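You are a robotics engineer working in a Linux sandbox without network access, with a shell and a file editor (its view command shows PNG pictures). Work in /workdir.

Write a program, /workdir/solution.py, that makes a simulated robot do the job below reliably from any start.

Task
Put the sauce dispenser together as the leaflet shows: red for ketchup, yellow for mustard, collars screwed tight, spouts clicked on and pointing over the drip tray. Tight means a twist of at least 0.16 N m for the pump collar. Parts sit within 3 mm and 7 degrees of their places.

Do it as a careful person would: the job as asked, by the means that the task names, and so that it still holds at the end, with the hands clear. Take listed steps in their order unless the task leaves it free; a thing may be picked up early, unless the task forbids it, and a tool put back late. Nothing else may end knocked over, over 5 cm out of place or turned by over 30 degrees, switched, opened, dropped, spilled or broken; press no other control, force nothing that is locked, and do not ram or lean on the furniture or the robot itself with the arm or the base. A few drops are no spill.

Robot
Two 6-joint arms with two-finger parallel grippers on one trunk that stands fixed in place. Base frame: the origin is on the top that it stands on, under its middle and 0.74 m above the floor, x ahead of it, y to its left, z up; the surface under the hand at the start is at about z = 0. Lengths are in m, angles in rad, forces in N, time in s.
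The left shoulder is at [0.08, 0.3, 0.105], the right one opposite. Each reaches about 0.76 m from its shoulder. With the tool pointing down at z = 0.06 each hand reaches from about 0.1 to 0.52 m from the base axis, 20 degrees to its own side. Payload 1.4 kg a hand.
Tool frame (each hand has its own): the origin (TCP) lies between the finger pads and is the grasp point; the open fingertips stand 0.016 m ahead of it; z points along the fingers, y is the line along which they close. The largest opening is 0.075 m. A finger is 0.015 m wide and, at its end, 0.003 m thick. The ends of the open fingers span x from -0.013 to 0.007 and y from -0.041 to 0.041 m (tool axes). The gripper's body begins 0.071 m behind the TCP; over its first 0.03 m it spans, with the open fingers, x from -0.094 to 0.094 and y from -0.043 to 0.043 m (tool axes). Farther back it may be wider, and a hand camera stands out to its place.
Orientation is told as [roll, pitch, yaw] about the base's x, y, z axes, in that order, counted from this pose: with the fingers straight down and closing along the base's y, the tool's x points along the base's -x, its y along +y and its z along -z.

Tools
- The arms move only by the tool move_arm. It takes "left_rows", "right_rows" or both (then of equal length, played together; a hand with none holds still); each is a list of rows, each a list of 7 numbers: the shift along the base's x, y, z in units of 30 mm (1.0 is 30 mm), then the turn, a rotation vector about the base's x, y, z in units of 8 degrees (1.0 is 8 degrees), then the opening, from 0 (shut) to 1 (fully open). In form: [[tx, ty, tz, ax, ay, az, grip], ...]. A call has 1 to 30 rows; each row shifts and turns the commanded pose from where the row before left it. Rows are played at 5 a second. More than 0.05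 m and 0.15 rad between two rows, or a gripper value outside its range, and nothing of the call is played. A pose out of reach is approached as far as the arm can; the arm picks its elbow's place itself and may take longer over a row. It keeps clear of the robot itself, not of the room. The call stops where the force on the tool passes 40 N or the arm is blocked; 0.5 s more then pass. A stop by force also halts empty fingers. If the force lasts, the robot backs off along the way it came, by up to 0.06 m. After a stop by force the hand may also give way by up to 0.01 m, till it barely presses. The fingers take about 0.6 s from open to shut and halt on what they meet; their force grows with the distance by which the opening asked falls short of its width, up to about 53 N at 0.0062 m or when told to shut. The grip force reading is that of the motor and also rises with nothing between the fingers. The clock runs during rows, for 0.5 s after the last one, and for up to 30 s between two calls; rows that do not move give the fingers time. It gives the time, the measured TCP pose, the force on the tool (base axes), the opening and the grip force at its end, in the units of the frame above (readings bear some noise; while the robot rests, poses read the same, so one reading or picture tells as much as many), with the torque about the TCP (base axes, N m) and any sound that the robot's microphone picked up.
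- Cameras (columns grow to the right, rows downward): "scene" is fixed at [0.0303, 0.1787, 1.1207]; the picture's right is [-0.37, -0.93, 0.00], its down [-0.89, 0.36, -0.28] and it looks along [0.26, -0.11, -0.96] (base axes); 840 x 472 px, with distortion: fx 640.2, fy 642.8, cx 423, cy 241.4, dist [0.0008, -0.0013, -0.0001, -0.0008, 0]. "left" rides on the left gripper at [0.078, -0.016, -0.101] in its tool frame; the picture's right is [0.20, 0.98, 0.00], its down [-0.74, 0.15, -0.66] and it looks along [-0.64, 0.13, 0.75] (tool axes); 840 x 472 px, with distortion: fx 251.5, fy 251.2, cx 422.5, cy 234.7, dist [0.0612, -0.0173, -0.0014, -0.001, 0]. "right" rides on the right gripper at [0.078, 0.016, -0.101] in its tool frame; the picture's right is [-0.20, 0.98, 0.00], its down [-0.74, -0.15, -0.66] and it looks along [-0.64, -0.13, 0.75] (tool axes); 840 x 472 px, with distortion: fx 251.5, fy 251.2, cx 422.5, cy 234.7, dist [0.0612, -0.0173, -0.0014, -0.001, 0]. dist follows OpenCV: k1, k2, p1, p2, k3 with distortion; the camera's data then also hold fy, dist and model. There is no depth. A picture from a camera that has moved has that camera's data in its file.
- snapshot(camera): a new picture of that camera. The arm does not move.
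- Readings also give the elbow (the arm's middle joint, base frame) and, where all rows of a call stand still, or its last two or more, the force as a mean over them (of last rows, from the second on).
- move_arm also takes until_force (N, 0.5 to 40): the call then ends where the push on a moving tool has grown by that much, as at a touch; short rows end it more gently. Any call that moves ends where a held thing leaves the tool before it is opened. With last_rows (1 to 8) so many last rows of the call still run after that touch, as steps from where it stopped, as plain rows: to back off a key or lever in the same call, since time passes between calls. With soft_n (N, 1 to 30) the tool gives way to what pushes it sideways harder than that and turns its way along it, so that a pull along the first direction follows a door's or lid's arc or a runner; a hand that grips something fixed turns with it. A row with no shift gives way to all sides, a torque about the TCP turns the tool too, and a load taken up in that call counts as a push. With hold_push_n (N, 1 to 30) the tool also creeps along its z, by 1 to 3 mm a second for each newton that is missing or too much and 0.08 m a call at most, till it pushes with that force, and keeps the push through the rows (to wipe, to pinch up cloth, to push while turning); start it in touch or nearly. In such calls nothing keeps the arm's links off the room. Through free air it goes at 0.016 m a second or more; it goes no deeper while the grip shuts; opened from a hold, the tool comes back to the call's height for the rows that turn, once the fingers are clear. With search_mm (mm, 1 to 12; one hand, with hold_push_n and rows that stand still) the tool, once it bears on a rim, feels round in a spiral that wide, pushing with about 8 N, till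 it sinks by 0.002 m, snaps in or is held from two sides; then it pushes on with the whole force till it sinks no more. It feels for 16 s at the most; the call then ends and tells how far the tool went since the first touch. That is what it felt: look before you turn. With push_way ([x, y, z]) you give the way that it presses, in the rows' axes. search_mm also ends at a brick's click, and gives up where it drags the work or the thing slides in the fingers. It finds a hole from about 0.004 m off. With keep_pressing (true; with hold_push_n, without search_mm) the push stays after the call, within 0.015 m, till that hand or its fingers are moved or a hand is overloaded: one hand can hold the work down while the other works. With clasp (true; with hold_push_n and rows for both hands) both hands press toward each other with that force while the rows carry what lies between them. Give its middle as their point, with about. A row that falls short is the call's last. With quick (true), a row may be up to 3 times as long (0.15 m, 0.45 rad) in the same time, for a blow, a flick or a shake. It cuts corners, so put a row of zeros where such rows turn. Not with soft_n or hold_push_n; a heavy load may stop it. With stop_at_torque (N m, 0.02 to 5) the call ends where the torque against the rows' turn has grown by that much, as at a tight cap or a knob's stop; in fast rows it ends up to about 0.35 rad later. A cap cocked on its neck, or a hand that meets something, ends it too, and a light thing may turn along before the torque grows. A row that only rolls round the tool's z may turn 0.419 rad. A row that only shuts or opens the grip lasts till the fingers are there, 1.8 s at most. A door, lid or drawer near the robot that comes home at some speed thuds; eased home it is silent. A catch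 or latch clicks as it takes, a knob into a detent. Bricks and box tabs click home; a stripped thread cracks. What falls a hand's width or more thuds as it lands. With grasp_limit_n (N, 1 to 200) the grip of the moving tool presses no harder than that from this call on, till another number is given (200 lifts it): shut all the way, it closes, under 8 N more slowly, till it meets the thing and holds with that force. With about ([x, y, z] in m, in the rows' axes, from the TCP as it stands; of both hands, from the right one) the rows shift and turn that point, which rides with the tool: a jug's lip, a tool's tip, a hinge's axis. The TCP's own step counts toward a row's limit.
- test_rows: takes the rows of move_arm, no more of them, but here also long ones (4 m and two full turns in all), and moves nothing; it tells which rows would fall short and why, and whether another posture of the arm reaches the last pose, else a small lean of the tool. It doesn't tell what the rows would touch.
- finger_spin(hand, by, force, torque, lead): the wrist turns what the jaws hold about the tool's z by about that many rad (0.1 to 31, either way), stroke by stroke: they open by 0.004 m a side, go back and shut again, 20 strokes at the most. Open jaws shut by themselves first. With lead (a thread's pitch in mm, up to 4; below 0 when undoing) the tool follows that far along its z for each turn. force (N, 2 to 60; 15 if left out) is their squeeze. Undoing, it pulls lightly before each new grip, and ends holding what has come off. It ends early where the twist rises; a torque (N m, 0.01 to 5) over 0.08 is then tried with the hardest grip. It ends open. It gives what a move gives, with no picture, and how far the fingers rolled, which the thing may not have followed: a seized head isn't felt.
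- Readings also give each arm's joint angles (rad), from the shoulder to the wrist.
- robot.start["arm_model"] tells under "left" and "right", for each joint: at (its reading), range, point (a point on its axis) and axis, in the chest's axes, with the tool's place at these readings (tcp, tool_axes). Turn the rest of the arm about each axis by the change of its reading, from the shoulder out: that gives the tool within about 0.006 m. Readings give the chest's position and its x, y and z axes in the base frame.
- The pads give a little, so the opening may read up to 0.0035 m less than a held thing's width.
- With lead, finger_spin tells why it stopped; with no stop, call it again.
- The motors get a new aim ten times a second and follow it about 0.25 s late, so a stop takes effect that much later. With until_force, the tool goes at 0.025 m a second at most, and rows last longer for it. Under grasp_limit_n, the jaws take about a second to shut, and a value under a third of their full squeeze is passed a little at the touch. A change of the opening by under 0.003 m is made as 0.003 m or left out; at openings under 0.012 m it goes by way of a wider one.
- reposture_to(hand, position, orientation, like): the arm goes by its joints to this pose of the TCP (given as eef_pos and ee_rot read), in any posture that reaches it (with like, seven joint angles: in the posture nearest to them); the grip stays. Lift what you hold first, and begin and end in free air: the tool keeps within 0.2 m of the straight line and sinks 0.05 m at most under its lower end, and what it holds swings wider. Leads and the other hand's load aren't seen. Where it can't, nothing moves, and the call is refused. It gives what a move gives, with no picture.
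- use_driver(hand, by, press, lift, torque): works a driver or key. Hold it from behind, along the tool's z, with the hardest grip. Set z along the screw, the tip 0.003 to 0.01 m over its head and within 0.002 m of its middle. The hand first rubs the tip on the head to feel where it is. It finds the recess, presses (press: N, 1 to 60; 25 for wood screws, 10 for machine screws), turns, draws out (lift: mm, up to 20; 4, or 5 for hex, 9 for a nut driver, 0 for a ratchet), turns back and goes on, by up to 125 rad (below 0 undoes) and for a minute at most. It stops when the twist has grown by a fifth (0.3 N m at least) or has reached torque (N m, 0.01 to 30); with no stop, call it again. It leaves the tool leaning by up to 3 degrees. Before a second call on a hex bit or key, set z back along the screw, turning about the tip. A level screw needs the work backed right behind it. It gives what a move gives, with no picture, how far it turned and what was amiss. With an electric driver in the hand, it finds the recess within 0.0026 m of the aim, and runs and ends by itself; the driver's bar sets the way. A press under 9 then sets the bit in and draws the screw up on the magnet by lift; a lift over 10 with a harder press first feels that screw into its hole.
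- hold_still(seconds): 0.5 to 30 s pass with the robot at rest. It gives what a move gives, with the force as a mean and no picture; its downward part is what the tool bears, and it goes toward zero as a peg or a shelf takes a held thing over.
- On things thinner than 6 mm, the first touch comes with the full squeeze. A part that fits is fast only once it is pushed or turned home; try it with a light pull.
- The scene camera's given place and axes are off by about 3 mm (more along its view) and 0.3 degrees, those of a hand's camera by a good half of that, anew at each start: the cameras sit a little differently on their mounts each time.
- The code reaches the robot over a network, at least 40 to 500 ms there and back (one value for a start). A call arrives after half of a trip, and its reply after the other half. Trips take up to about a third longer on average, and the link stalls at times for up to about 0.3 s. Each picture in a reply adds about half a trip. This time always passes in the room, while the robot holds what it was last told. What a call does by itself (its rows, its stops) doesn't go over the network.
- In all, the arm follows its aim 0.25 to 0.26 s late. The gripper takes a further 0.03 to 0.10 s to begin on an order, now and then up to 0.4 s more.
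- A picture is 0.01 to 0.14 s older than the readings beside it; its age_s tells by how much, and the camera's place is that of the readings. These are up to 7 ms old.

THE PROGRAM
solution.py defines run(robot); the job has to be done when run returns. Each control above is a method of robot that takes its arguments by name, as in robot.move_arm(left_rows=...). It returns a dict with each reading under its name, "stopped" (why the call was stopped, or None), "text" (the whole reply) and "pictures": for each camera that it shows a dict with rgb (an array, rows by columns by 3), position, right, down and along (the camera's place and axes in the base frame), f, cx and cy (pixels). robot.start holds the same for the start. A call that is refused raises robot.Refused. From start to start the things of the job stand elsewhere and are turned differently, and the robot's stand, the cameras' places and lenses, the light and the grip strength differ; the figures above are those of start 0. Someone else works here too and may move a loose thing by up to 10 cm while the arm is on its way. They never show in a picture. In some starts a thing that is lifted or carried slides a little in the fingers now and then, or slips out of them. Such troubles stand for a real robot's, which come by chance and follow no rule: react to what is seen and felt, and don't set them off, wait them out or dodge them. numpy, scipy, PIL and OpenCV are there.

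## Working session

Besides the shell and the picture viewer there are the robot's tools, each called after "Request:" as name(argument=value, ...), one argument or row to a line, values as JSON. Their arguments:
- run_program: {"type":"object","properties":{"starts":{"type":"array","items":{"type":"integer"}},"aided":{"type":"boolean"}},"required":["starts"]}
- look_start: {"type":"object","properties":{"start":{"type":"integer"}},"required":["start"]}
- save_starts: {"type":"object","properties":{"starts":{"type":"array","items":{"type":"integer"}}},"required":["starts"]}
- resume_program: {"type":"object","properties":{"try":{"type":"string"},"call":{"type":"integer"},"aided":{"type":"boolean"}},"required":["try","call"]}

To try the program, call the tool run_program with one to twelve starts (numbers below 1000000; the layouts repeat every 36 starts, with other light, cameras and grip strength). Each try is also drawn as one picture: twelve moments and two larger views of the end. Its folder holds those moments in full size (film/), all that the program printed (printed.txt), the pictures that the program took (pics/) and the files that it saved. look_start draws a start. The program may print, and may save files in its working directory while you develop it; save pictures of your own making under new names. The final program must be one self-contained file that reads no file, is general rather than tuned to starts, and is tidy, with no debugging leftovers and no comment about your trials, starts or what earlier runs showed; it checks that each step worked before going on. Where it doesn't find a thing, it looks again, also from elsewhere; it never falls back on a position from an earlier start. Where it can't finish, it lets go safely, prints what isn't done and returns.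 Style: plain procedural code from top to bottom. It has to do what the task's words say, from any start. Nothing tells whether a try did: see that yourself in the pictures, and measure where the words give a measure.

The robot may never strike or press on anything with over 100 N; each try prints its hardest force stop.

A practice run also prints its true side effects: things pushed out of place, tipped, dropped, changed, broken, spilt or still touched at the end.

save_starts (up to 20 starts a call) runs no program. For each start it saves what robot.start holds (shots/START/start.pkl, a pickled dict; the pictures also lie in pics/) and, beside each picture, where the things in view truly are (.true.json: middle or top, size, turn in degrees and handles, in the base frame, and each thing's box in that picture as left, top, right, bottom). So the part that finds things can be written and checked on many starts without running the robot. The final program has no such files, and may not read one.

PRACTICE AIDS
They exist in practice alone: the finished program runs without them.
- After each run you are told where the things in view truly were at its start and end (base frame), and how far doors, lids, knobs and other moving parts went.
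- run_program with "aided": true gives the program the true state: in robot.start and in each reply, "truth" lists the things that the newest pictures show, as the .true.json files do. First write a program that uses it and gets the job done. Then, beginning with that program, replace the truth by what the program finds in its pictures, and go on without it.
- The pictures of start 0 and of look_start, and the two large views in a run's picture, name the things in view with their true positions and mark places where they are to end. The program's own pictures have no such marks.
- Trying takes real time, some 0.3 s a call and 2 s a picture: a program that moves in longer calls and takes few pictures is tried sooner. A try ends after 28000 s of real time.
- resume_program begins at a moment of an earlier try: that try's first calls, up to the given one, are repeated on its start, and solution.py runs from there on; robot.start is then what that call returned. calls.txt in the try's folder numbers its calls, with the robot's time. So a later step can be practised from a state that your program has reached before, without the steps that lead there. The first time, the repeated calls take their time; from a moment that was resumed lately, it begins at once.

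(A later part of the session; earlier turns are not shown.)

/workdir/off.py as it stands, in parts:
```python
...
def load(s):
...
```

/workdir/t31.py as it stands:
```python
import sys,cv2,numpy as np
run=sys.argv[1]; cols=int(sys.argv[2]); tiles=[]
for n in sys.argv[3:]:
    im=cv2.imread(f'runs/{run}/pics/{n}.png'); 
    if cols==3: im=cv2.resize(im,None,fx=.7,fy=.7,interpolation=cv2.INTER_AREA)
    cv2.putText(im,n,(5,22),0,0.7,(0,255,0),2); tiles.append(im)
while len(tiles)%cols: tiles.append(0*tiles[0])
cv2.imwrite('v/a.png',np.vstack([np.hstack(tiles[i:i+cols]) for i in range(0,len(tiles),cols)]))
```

View /workdir/v/a.png

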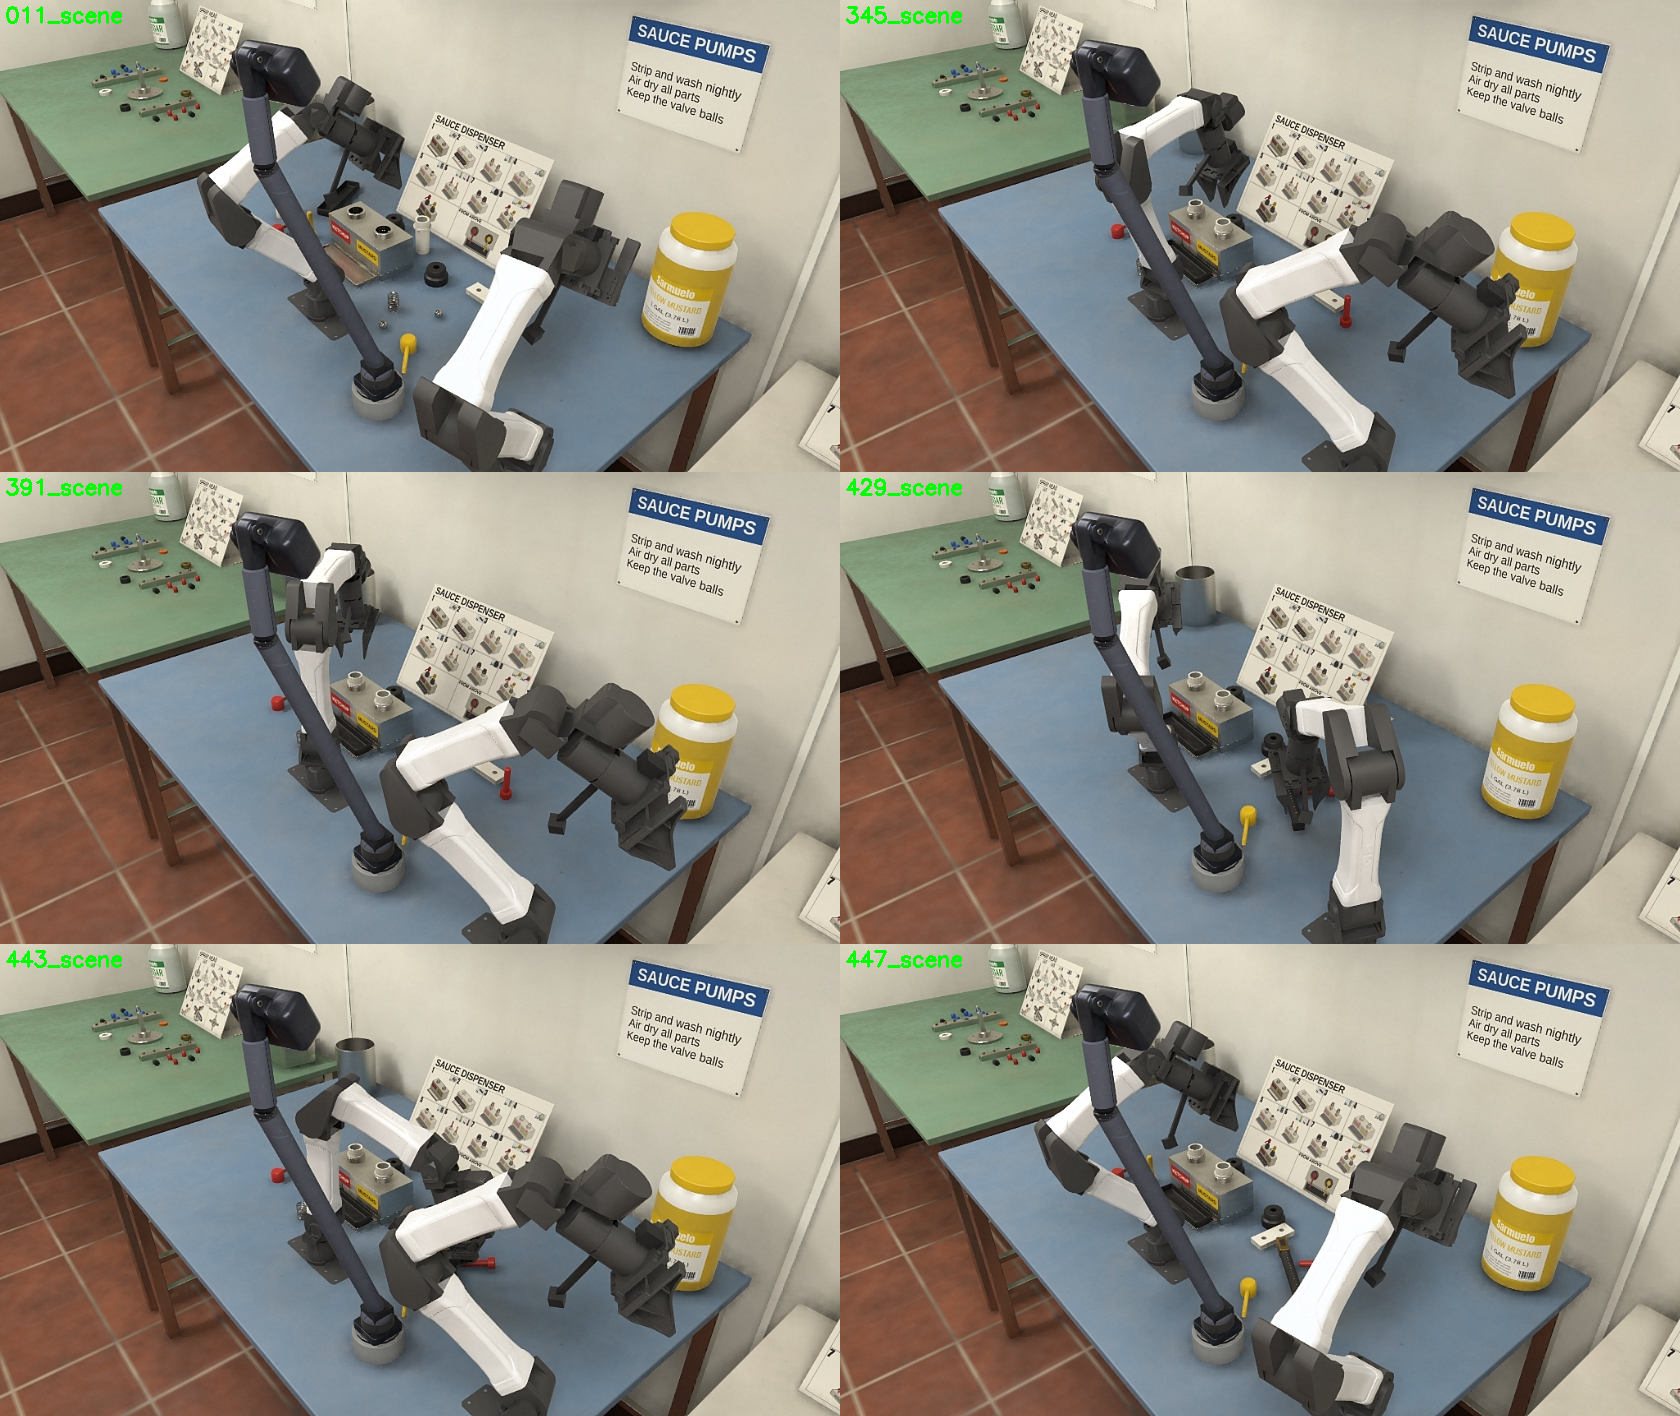

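```bash
cd /workdir && python3 t31.py 060_start322 2 396_right 401_right 409_right 414_right 070_right 085_right; python3 -c "
import json
for n in ['396','401','409','414']:
    print(json.load(open(f'/workdir/runs/060_start322/pics/{n}_right.json'))['position'])
print(json.load(open('/workdir/runs/060_start322/pics/000_scene.json')))"; cat src/g_find.py
```

```text
[0.1086, -0.6859, 0.153]
[0.1049, -0.6859, 0.1165]
[0.105, -0.68, 0.1413]
[0.1469, -0.0956, 0.1415]
{'position': [-0.4939, -0.7261, 0.925], 'right': [0.7655, -0.6434, 0.0], 'down': [-0.347, -0.4128, -0.8421], 'along': [0.5418, 0.6447, -0.5393], 'f': 640.4, 'cx': 423.0, 'cy': 241.4, 'fy': 643.0, 'dist': [0.0008, -0.0013, -0.0001, -0.0008, 0], 'model': 'radial', 'age_s': 0.027}


# ---------------------------------------------------------------- finding things

WANTED = [("dispenser", None), ("tray", None), ("plunger", "red"), ("plunger", "yellow"), ("spout", "red"), ("spout", "yellow"),
          ("rest", None)] + [(kind, None) for kind in ("collar", "barrel", "ball", "spring") for _ in range(2)]
TONES = {"dispenser": "plain", "tray": "dark", "collar": "dark", "barrel": "light", "rest": "light", "spring": "plain", "ball": "plain"}
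HEADINGS = {"dispenser": np.arange(0, 360, 30), "spout": np.arange(0, 360, 8), "tray": np.arange(0, 180, 12), "rest": np.arange(0, 180, 20)}
GRID_STEP, REST_TOP, DECK = 4 * MM, 14 * MM, 90 * MM
DISPENSER_TOP = HULLS["dispenser"][0][HULLS["dispenser"][0][:, 2] > DECK - MM]
LIGHT_TOPS = {"rest": [CORNERS * [0.049, 0.019, 0] + [0, 0, REST_TOP]] + [CIRCLE * 7 * MM + [x, 0, REST_TOP] for x in (-0.025, 0.025)],
              "dispenser": [DISPENSER_TOP, *HULLS["dispenser"][2:4]]}  # each with its holes or necks
SEARCH_GRID = np.stack(np.meshgrid(np.arange(-0.28, 0.92, GRID_STEP), np.arange(-0.85, 0.85, GRID_STEP), [0], indexing="ij"), -1)[:, :, 0]
IN_REACH = np.minimum(*[norm(SEARCH_GRID - base_of(hand), axis=2) for hand in SIDE]) < 0.85
WORK_AREA = SEARCH_GRID[100:220:4, 90:340:4].reshape(-1, 3)


def ramp(values, low, high):
    return np.clip((values - low) / (high - low), 0, 1)


def tones(view):
    """For each tone, how much each pixel has it, as against the blue of the table."""
    if view.tones is None:
        red, green, blue = np.moveaxis(np.log(view.image + 6), -1, 0)
        measures = np.array([red - blue, red - green, green - blue, (red + green + blue) / 3])
        pixels = project(view, WORK_AREA)
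        bluish = ~view.robot & (measures[0] < np.percentile(measures[0][~view.robot], 2) + 0.17)
        pixels = pixels[at_pixels(bluish, pixels, False) & ~in_the_way(view, WORK_AREA, None)]
        samples = np.array([at_pixels(m, pixels) for m in measures]) if len(pixels) > 30 else measures[:, bluish]
        table = np.median(samples[:, samples[0] <= np.median(samples[0])], axis=1)
        warmth, redness, yellowness, brightness = measures - table[:, None, None]
        red, yellow = ramp(redness, 0.5, 0.8), ramp(yellowness, 0.55, 0.95)
        grey = 1 - np.maximum(red, yellow)
        dark = grey * ramp(-brightness, 0.2, 0.6) * ramp(warmth, 0.05, 0.2)
        other = np.maximum(ramp(warmth, 0.08, 0.28), ramp(-brightness, 0.6, 1.0))
        view.tones = {"red": red * (1 - yellow), "yellow": yellow, "other": other, "plain": grey * other, "dark": dark,
                      "light": grey * other * ramp(brightness, -0.5, 0.1)}
        view.tones = {name: tone.astype(np.float16) for name, tone in view.tones.items()}
    return view.tones


def silhouettes(view, kind, T, hulls=HULLS):
    """The pixels of the corners of each convex piece of a part."""
    if kind == "ball":
        centre = apply(T, MIDDLE[kind])
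        return [project(view, centre + mirrored_horizon(view.T[:3, 3] - centre) * MIDDLE[kind][2])]
    pieces = [points[depth_in(view, points) > 4 * MM] for points in (apply(T, hull) for hull in hulls[kind])]
    return [project(view, points) for points in pieces if len(points)]


def off_white(view, base):
    """The pixels of the light top of the ball rest or the dispenser, and how much each pixel differs from that top."""
    top = np.zeros(view.robot.shape, np.uint8)
    for k, pixels in enumerate(silhouettes(view, base.kind, base.T, LIGHT_TOPS)):
        paint(top, pixels, int(k == 0))
    top, brightness = (top > 0) & ~view.robot, np.log(view.image.mean(2) + 6)
    darker = np.median(brightness[top]) - brightness if top.any() else 0
    unlike = ramp(abs(darker) if base is S.dispenser else darker, 0.08, 0.3) + tones(view)["red"] + tones(view)["yellow"]
    return top, np.where(top, np.minimum(unlike, 1), 1)


def mask_known(views, sought=None, floor=0):
    """Marks as free the pixels that show neither the robot nor a known thing.

    What the sought thing may lie on is like the table: for a ball, its rest; for a lost tray, the dispenser's ledge; the deck.
    """
    base = "dispenser" if floor else "rest" if sought and sought.kind == "ball" else None
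    for view in views:
        mask, unlike = view.robot.astype(np.uint8), None
        for thing in sorted(S.things, key=lambda thing: thing.kind != base):
            if thing is not sought and depth_in(view, middle_of(thing)) > 15 * MM - RADIUS[thing.kind]:
                for k, pixels in enumerate(silhouettes(view, thing.kind, thing.T)):
                    if not (k == 1 and thing is S.dispenser and sought and sought.kind == "tray" and sought.may_lie):
                        paint(mask, pixels)
                if thing.kind == base:
                    top, unlike = off_white(view, thing)
                    mask[top] = 0
        view.free = cv2.dilate(mask, np.ones((3, 3))) == 0
        view.tone, view.other = (tones(view)[name] for name in ((sought.colour or TONES[sought.kind]) if sought else "other", "other"))
        if unlike is not None:
            view.tone, view.other = np.float16(view.tone * unlike), np.float16(view.other * unlike)


def likeness(view, thing, T):
    """How well the thing's silhouette at T, in its tone, stands out from the table; and how much of it is in sight."""
    if depth_in(view, apply(T, POINTS[thing.kind])).min() < 15 * MM:
        return 0.0, 0.0
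    pieces = silhouettes(view, thing.kind, T)
    pixels = np.vstack(pieces)
    rim = int(np.clip(4 * MM * view.f[0] / norm(T[:3, 3] - view.T[:3, 3]), 2, 6))
    low, high = pixels.min(0).astype(int) - rim - 2, pixels.max(0).astype(int) + rim + 3
    (x0, y0), (x1, y1) = np.maximum(low, 0), np.minimum(high, view.free.shape[::-1])
    if min(x1 - x0, y1 - y0) < 3 or (high - low).max() > 1200:
        return 0.0, 0.0
    mask = np.zeros((high - low)[::-1], np.uint8)
    for piece in pieces:
        paint(mask, piece - low)
    window, inner = np.s_[y0:y1, x0:x1], np.s_[y0 - low[1]:y1 - low[1], x0 - low[0]:x1 - low[0]]
    if thing.kind == "dispenser":  # its sides may mirror the table, so its top counts for more
        paint(mask, project(view, apply(T, DISPENSER_TOP)) - low, 4)
    inside = mask[inner] * view.free[window]
    around = ((cv2.dilate(mask, np.ones((2 * rim + 1,) * 2)) > 0) & (mask == 0))[inner] & view.free[window]
    if min(inside.sum(), around.sum()) < 12:
        return 0.0, 0.0
    tone, other = np.float32(view.tone[window]), np.float32(view.other[window])
    return np.average(tone, weights=inside) - (0.6 * tone[around] + 0.4 * other[around]).mean(), inside.sum() / mask.sum()


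def evidence(views, thing, T):
    """The likeness over all pictures, and how much of the thing they show in all."""
    scores, shares = np.array([likeness(view, thing, T) for view in views]).T
    return scores @ shares / (shares.sum() + 0.25), shares.sum()


def climb(views, thing, T):
    """Shifts and turns the pose on the table till the silhouette fits best."""
    best = evidence(views, thing, T)[0]
    for size in np.array([16, 8, 4, 2, 1]) * MM:
        for _ in range(8 if size < RADIUS[thing.kind] / 2 else 0):
            steps, frame = np.array([-size, size]), shift(*apply(T, MIDDLE[thing.kind])) @ turn("z", heading(T))
            moves = [*shift(x=steps), *shift(y=steps)]
            if thing.kind in HEADINGS or lying(T):
                moves += [*turn("z", steps / RADIUS[thing.kind])]
            trials = frame @ np.array(moves) @ inv(frame) @ T
            merits = [evidence(views, thing, trial)[0] for trial in trials]
            if max(merits) <= best:
                break
            best, T = max(merits), trials[np.argmax(merits)]
    return T


def from_above(views, layers_of, height):
    """The layers of all pictures, laid on the search grid at that height and averaged; and last, where any picture shows it."""
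    sums = 0
    for view in views:
        layers = np.dstack([*layers_of(view), np.ones_like(view.free)])
        pixels = project(view, SEARCH_GRID + [0, 0, height]).astype(np.float32)
        sums = sums + cv2.remap(np.float32(layers * view.free[..., None]), pixels, None, cv2.INTER_LINEAR)
    return np.moveaxis(sums / np.maximum(sums[..., -1:], 1), -1, 0)


def peaks_of(response, size):
    peaks = (response == cv2.dilate(response, np.ones((2 * int(size) + 3,) * 2))) & (response > 0.08) & IN_REACH
    return SEARCH_GRID[peaks][np.argsort(-response[peaks])]


def ruled_out(thing, place):
    """Whether a close look has shown that no such thing is there."""
    return any(kind == thing.kind and norm((place - ghost)[:2]) < 0.025 for kind, ghost in S.ghosts)


def barred_hands(T):
    """The hands that have found no way to a thing at about that pose."""
    return [hand for hand, place in S.barred if norm((T[:3, 3] - place)[:2]) < 0.03]


def oddness(T):
    """Parts are less likely to lie behind the arms, where a hand couldn't get at them, propped up, or on the dispenser."""
    return 0.25 * (T[0, 3] < 0.03) + 0.25 * bool(barred_hands(T)) + 0.12 * (0.3 < abs(T[2, 2]) < 0.9) + 0.15 * (T[2, 3] > DECK - MM)


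def over_dispenser(place):
    return (abs(apply(inv(S.dispenser.T), place)[:2]) < POINTS["dispenser"].max(0)[:2]).all()


def blobs(views, thing, floor):
    """Places on the table or the deck where patches of the thing's tone and about its size show."""
    height = DECK if thing.kind == "dispenser" else floor + MIDDLE[thing.kind][2]
    tone, other, seen = from_above(views, lambda view: (view.tone, view.tone if thing.colour else view.other), height)
    width = np.ptp(POINTS[thing.kind][:, :2], axis=0).min() / GRID_STEP
    too_wide = cv2.morphologyEx(np.where(seen < 0.9, 1, other), cv2.MORPH_OPEN, np.ones((int(0.75 * width) * 2 + 5,) * 2))
    size = 0.3 * width
    places = peaks_of(cv2.GaussianBlur(tone * (1 - too_wide), (0, 0), size) - 0.7 * cv2.GaussianBlur(other, (0, 0), 2.5 * size), size)
    return [place + [0, 0, floor] for place in places if not ruled_out(thing, place) and (not floor or over_dispenser(place))][:10]


def necks(views):
    """Places where a dark hole in a light top shows, at the height of the dispenser's necks."""
    dark, light, seen = from_above(views, lambda view: (tones(view)["dark"], tones(view)["light"]), PARTS["barrel"].entry)
    filled = cv2.morphologyEx(cv2.blur(light + 0.4 * (1 - seen), (3, 3)), cv2.MORPH_CLOSE, np.ones((13, 13)))
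    return peaks_of(cv2.GaussianBlur(dark * filled, (0, 0), 3) - 0.5 * cv2.GaussianBlur(dark, (0, 0), 9), 5)[:4]


def fit_resting(view, thing, expected, lift=0.01, enough=0):
    """Fits a thing that rests on a level top to the picture's edges, drawn toward the expected pose. Gives the share confirmed."""
    doubt = [3.5, 3.5, lift, 0.01, 0.01, 5 if thing.kind in HEADINGS or lying(thing.T) else 0.01]
    frame = shift(*apply(expected, MIDDLE[thing.kind]))
    start, thing.T = difference(thing.T @ inv(expected) @ frame, frame), expected
    motion, match = refit(view, [thing], frame, doubt, start, enough, (5, 3, 2, 2) if view.camera == "scene" else (8, 5, 3, 2, 2))
    thing.T = motion @ expected
    return match


def likely_poses(views, thing, floor):
    """Poses at the floor's height, or for a ball on its rest, in which the thing looks somewhat like the pictures; the best first."""
    series = [turn("z", HEADINGS.get(thing.kind, np.zeros(1)) * DEG)]
    for T in TOPPLED.get(thing.kind, []) + PROPPED.get(thing.kind, []) if thing.may_lie else []:
        series.append(turn("z", HEADINGS.get(thing.kind, np.arange(0, 360 if abs(T[2, 2]) < 0.5 else 1, 15)) * DEG) @ T)
    series = [shift(*place) @ poses for place in blobs(views, thing, floor) for poses in series]
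    if thing.kind == "ball":
        series += [rest.T @ shift(np.arange(-48, 49, 6) * MM, y * MM, REST_TOP) for rest in loose("rest") for y in range(-18, 19, 6)]
    if thing.kind == "tray" and thing.may_lie:
        series += [S.dispenser.T @ PLACES["front"] @ shift(z=z * MM)[None] for z in (4, 11)]
    if not thing.may_lie:
        series.append(thing.T[None])
    if thing is S.dispenser:
        series += [shift(*neck) @ spins(10) @ inv(PLACES[place]) for neck in necks(views) for place in LABELS]
    starts = []
    for poses in series:
        merits = np.array([evidence(views, thing, T)[0] for T in poses])
        peaks = (merits >= np.roll(merits, 1)) & (merits >= np.roll(merits, -1)) | (thing is S.dispenser and len(poses) < 20)
        starts += [(merit - oddness(T), T) for merit, T in zip(merits[peaks], poses[peaks]) if merit > 0.1]
    return [T for _, T in sorted(starts, key=lambda start: -start[0])]


def sightings(views, thing, floor):
    """Poses at which the pictures may show the thing, each with its merit."""
    mask_known(views, thing, floor)
    for rank, start in enumerate(likely_poses(views, thing, floor)[:14 if thing is S.dispenser else 10 if thing.may_lie else 5]):
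        thing.T, match = climb(views, thing, start), 0.6
        for view in views:
            if view.camera == "scene":
                find_nozzle(view, thing)
        if thing.kind not in SHINY:
            view = max(views, key=lambda view: detail(view, thing))
            match = fit_resting(view, thing, thing.T)
            if thing is S.dispenser and rank < 5 and match < 0.7:
                match = fit_near(view, thing, thing.T, thing.T, [8, 8, 0.01, 0.01, 0.01, 5], 0.7)
        score = evidence(views, thing, thing.T)[0]
        D.cands.append((thing.kind, thing.colour, score, match, thing.T))  #DEV
        least_score, least_match = {"ball": (0.5, 0), "spring": (0.35, 0), "dispenser": (0.2, 0.55)}.get(thing.kind, (0.27, 0.4))
        apart = all(distance_to(other.kind, apply(inv(other.T), middle_of(thing))) > 3 * MM for other in S.things)
        if score > least_score and match > least_match and (apart or thing is S.dispenser):
            yield score + match - oddness(thing.T), thing.T


def find_nozzle(view, spout):
    """Turns a spout about its cap if the picture has its nozzle clearly elsewhere. Gives the share of the nozzle that shows."""
    if spout.kind != "spout" or abs(spout.T[2, 2]) < 0.5:
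        return 0.0
    mask = view.robot.astype(np.uint8)
    for kind, T in [("spout", spout.T)] + [(t.kind, t.T) for t in S.things if t.kind == "plunger" and t.colour == spout.colour]:
        for pixels in silhouettes(view, kind, T)[:2 if kind == "spout" else None]:
            paint(mask, pixels)
    angles = np.arange(-180, 180) * DEG
    points = apply(spout.T @ turn("z", angles), NOZZLE)
    aside = np.cross(np.gradient(points, axis=1), points - view.T[:3, 3])
    aside *= 8 * MM / norm(aside, axis=2, keepdims=True)
    middle, *sides = (at_pixels(tones(view)[spout.colour], project(view, points + k * aside)) for k in (0, -1, 1))
    in_sight = at_pixels(mask == 0, project(view, points), False) & ~in_the_way(view, points.reshape(-1, 3), spout).reshape(middle.shape)
    shows = (middle - np.maximum(*sides)) * in_sight
    merit = ndimage.gaussian_filter1d((shows - 0.4 * in_sight).mean(1), 1.5)
    only_elsewhere = merit[len(angles) // 2] < 0.05 < merit.max()
    best = np.argmax(merit - 0.03 * abs(angles) + (angles == 0) * (0.08 if only_elsewhere else 0.24))
    D.nozzle = merit[180], merit.max(), angles[merit.argmax()] / DEG  #DEV
    spout.T = spout.T @ turn("z", angles[best])
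    return shows[best].mean()


def detail(view, thing):
    """How well a picture shows the thing: the share in sight, weighed by its size there."""
    return likeness(view, thing, thing.T)[1] ** 2 * view.f[0] / norm(view.T[:3, 3] - thing.T[:3, 3])


def lose(thing, may_lie=True):
    S.things = [other for other in S.things if other is not thing]
    S.missing = [other for other in S.missing if other is not thing] + [thing]
    thing.state, thing.may_lie, thing.sought = "loose", may_lie, False


def loose(kind=None):
    return [thing for thing in S.things if thing.state == "loose" and kind in (None, thing.kind)]


def on_dispenser(thing):
    return thing is not S.dispenser and over_dispenser(middle_of(thing))


def forget_moved(views):
    """Forgets loose things that the pictures contradict."""
    for thing in loose():
        mask_known(views, thing)
        score, seen = evidence(views, thing, thing.T)
        if seen > 0.6 and score < 0.1 and lowest(thing) < 3.5 * MM and not on_dispenser(thing):
            log("  lost", thing.kind, thing.colour, round(score, 2), round(seen, 2), thing.T[:2, 3])  #DEV
            lose(thing)


def look_for(views, thing, least_merit=0):
    """Puts a missing thing on the map if the pictures show it."""
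    before, found = thing.T, []
    for floor in (0, DECK) if thing.may_lie and thing.kind in TOPPLED and loose("dispenser") else (0,):
        if all(merit < 1.2 for merit, _ in found):
            found += [sighting for sighting in sightings(views, thing, floor) if sighting[0] > least_merit]
    thing.T = max(found, key=lambda sighting: sighting[0])[1] if found else before
    if found:
        S.missing = [other for other in S.missing if other is not thing]
        S.things.append(thing)
        clear_room(thing)
        D.found(thing, found)  #DEV


def largest_first(things):
    return sorted(things, key=lambda thing: WANTED.index((thing.kind, thing.colour)))


def update_map(views, least_merit=0):
    """Looks in the pictures for all that has moved or is missing."""
    forget_moved(views)
    for thing in largest_first(S.missing):
        look_for(views, thing, least_merit)
    for thing in [thing for thing in S.things if thing.state == "fitted"]:
        before, thing.T = thing.T, S.dispenser.T @ thing.seat
        if thing.kind == "tray" and displacement(thing, before) > 20 * MM:  # a jolt may have thrown it out
            lose(thing)


def map_room(views):
    """Maps what else stands on the table: all that no picture sees the table through."""
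    hidden, seen = VOXELS[..., 0] > 0.08, np.zeros(MAP_SIZE, bool)
    mask_known(views)
    for view in views:
        table = cv2.erode((view.other < 0.4).astype(np.uint8), np.ones((3, 3)))
        shows = at_pixels(view.free * (1 + table), project(view, VOXELS[hidden]))
        seen[hidden] |= shows == 1
        hidden[hidden] = shows < 2
    set_room(ndimage.binary_opening(np.logical_and.accumulate(hidden & seen, axis=2), np.ones((3, 3, 3))))


def set_room(filled):
    S.room = ndimage.distance_transform_edt(~filled) * CELL if filled.any() else np.ones(MAP_SIZE)


def clear_room(thing):
    """Takes a thing that has now been found off the map of unknown things."""
    filled = S.room == 0
    own = distance_to(thing.kind, apply(inv(thing.T), VOXELS[filled])) < 25 * MM
    if own.any():
        filled[filled] = ~own
        set_room(ndimage.binary_opening(filled, np.ones((3, 3, 3))))
```

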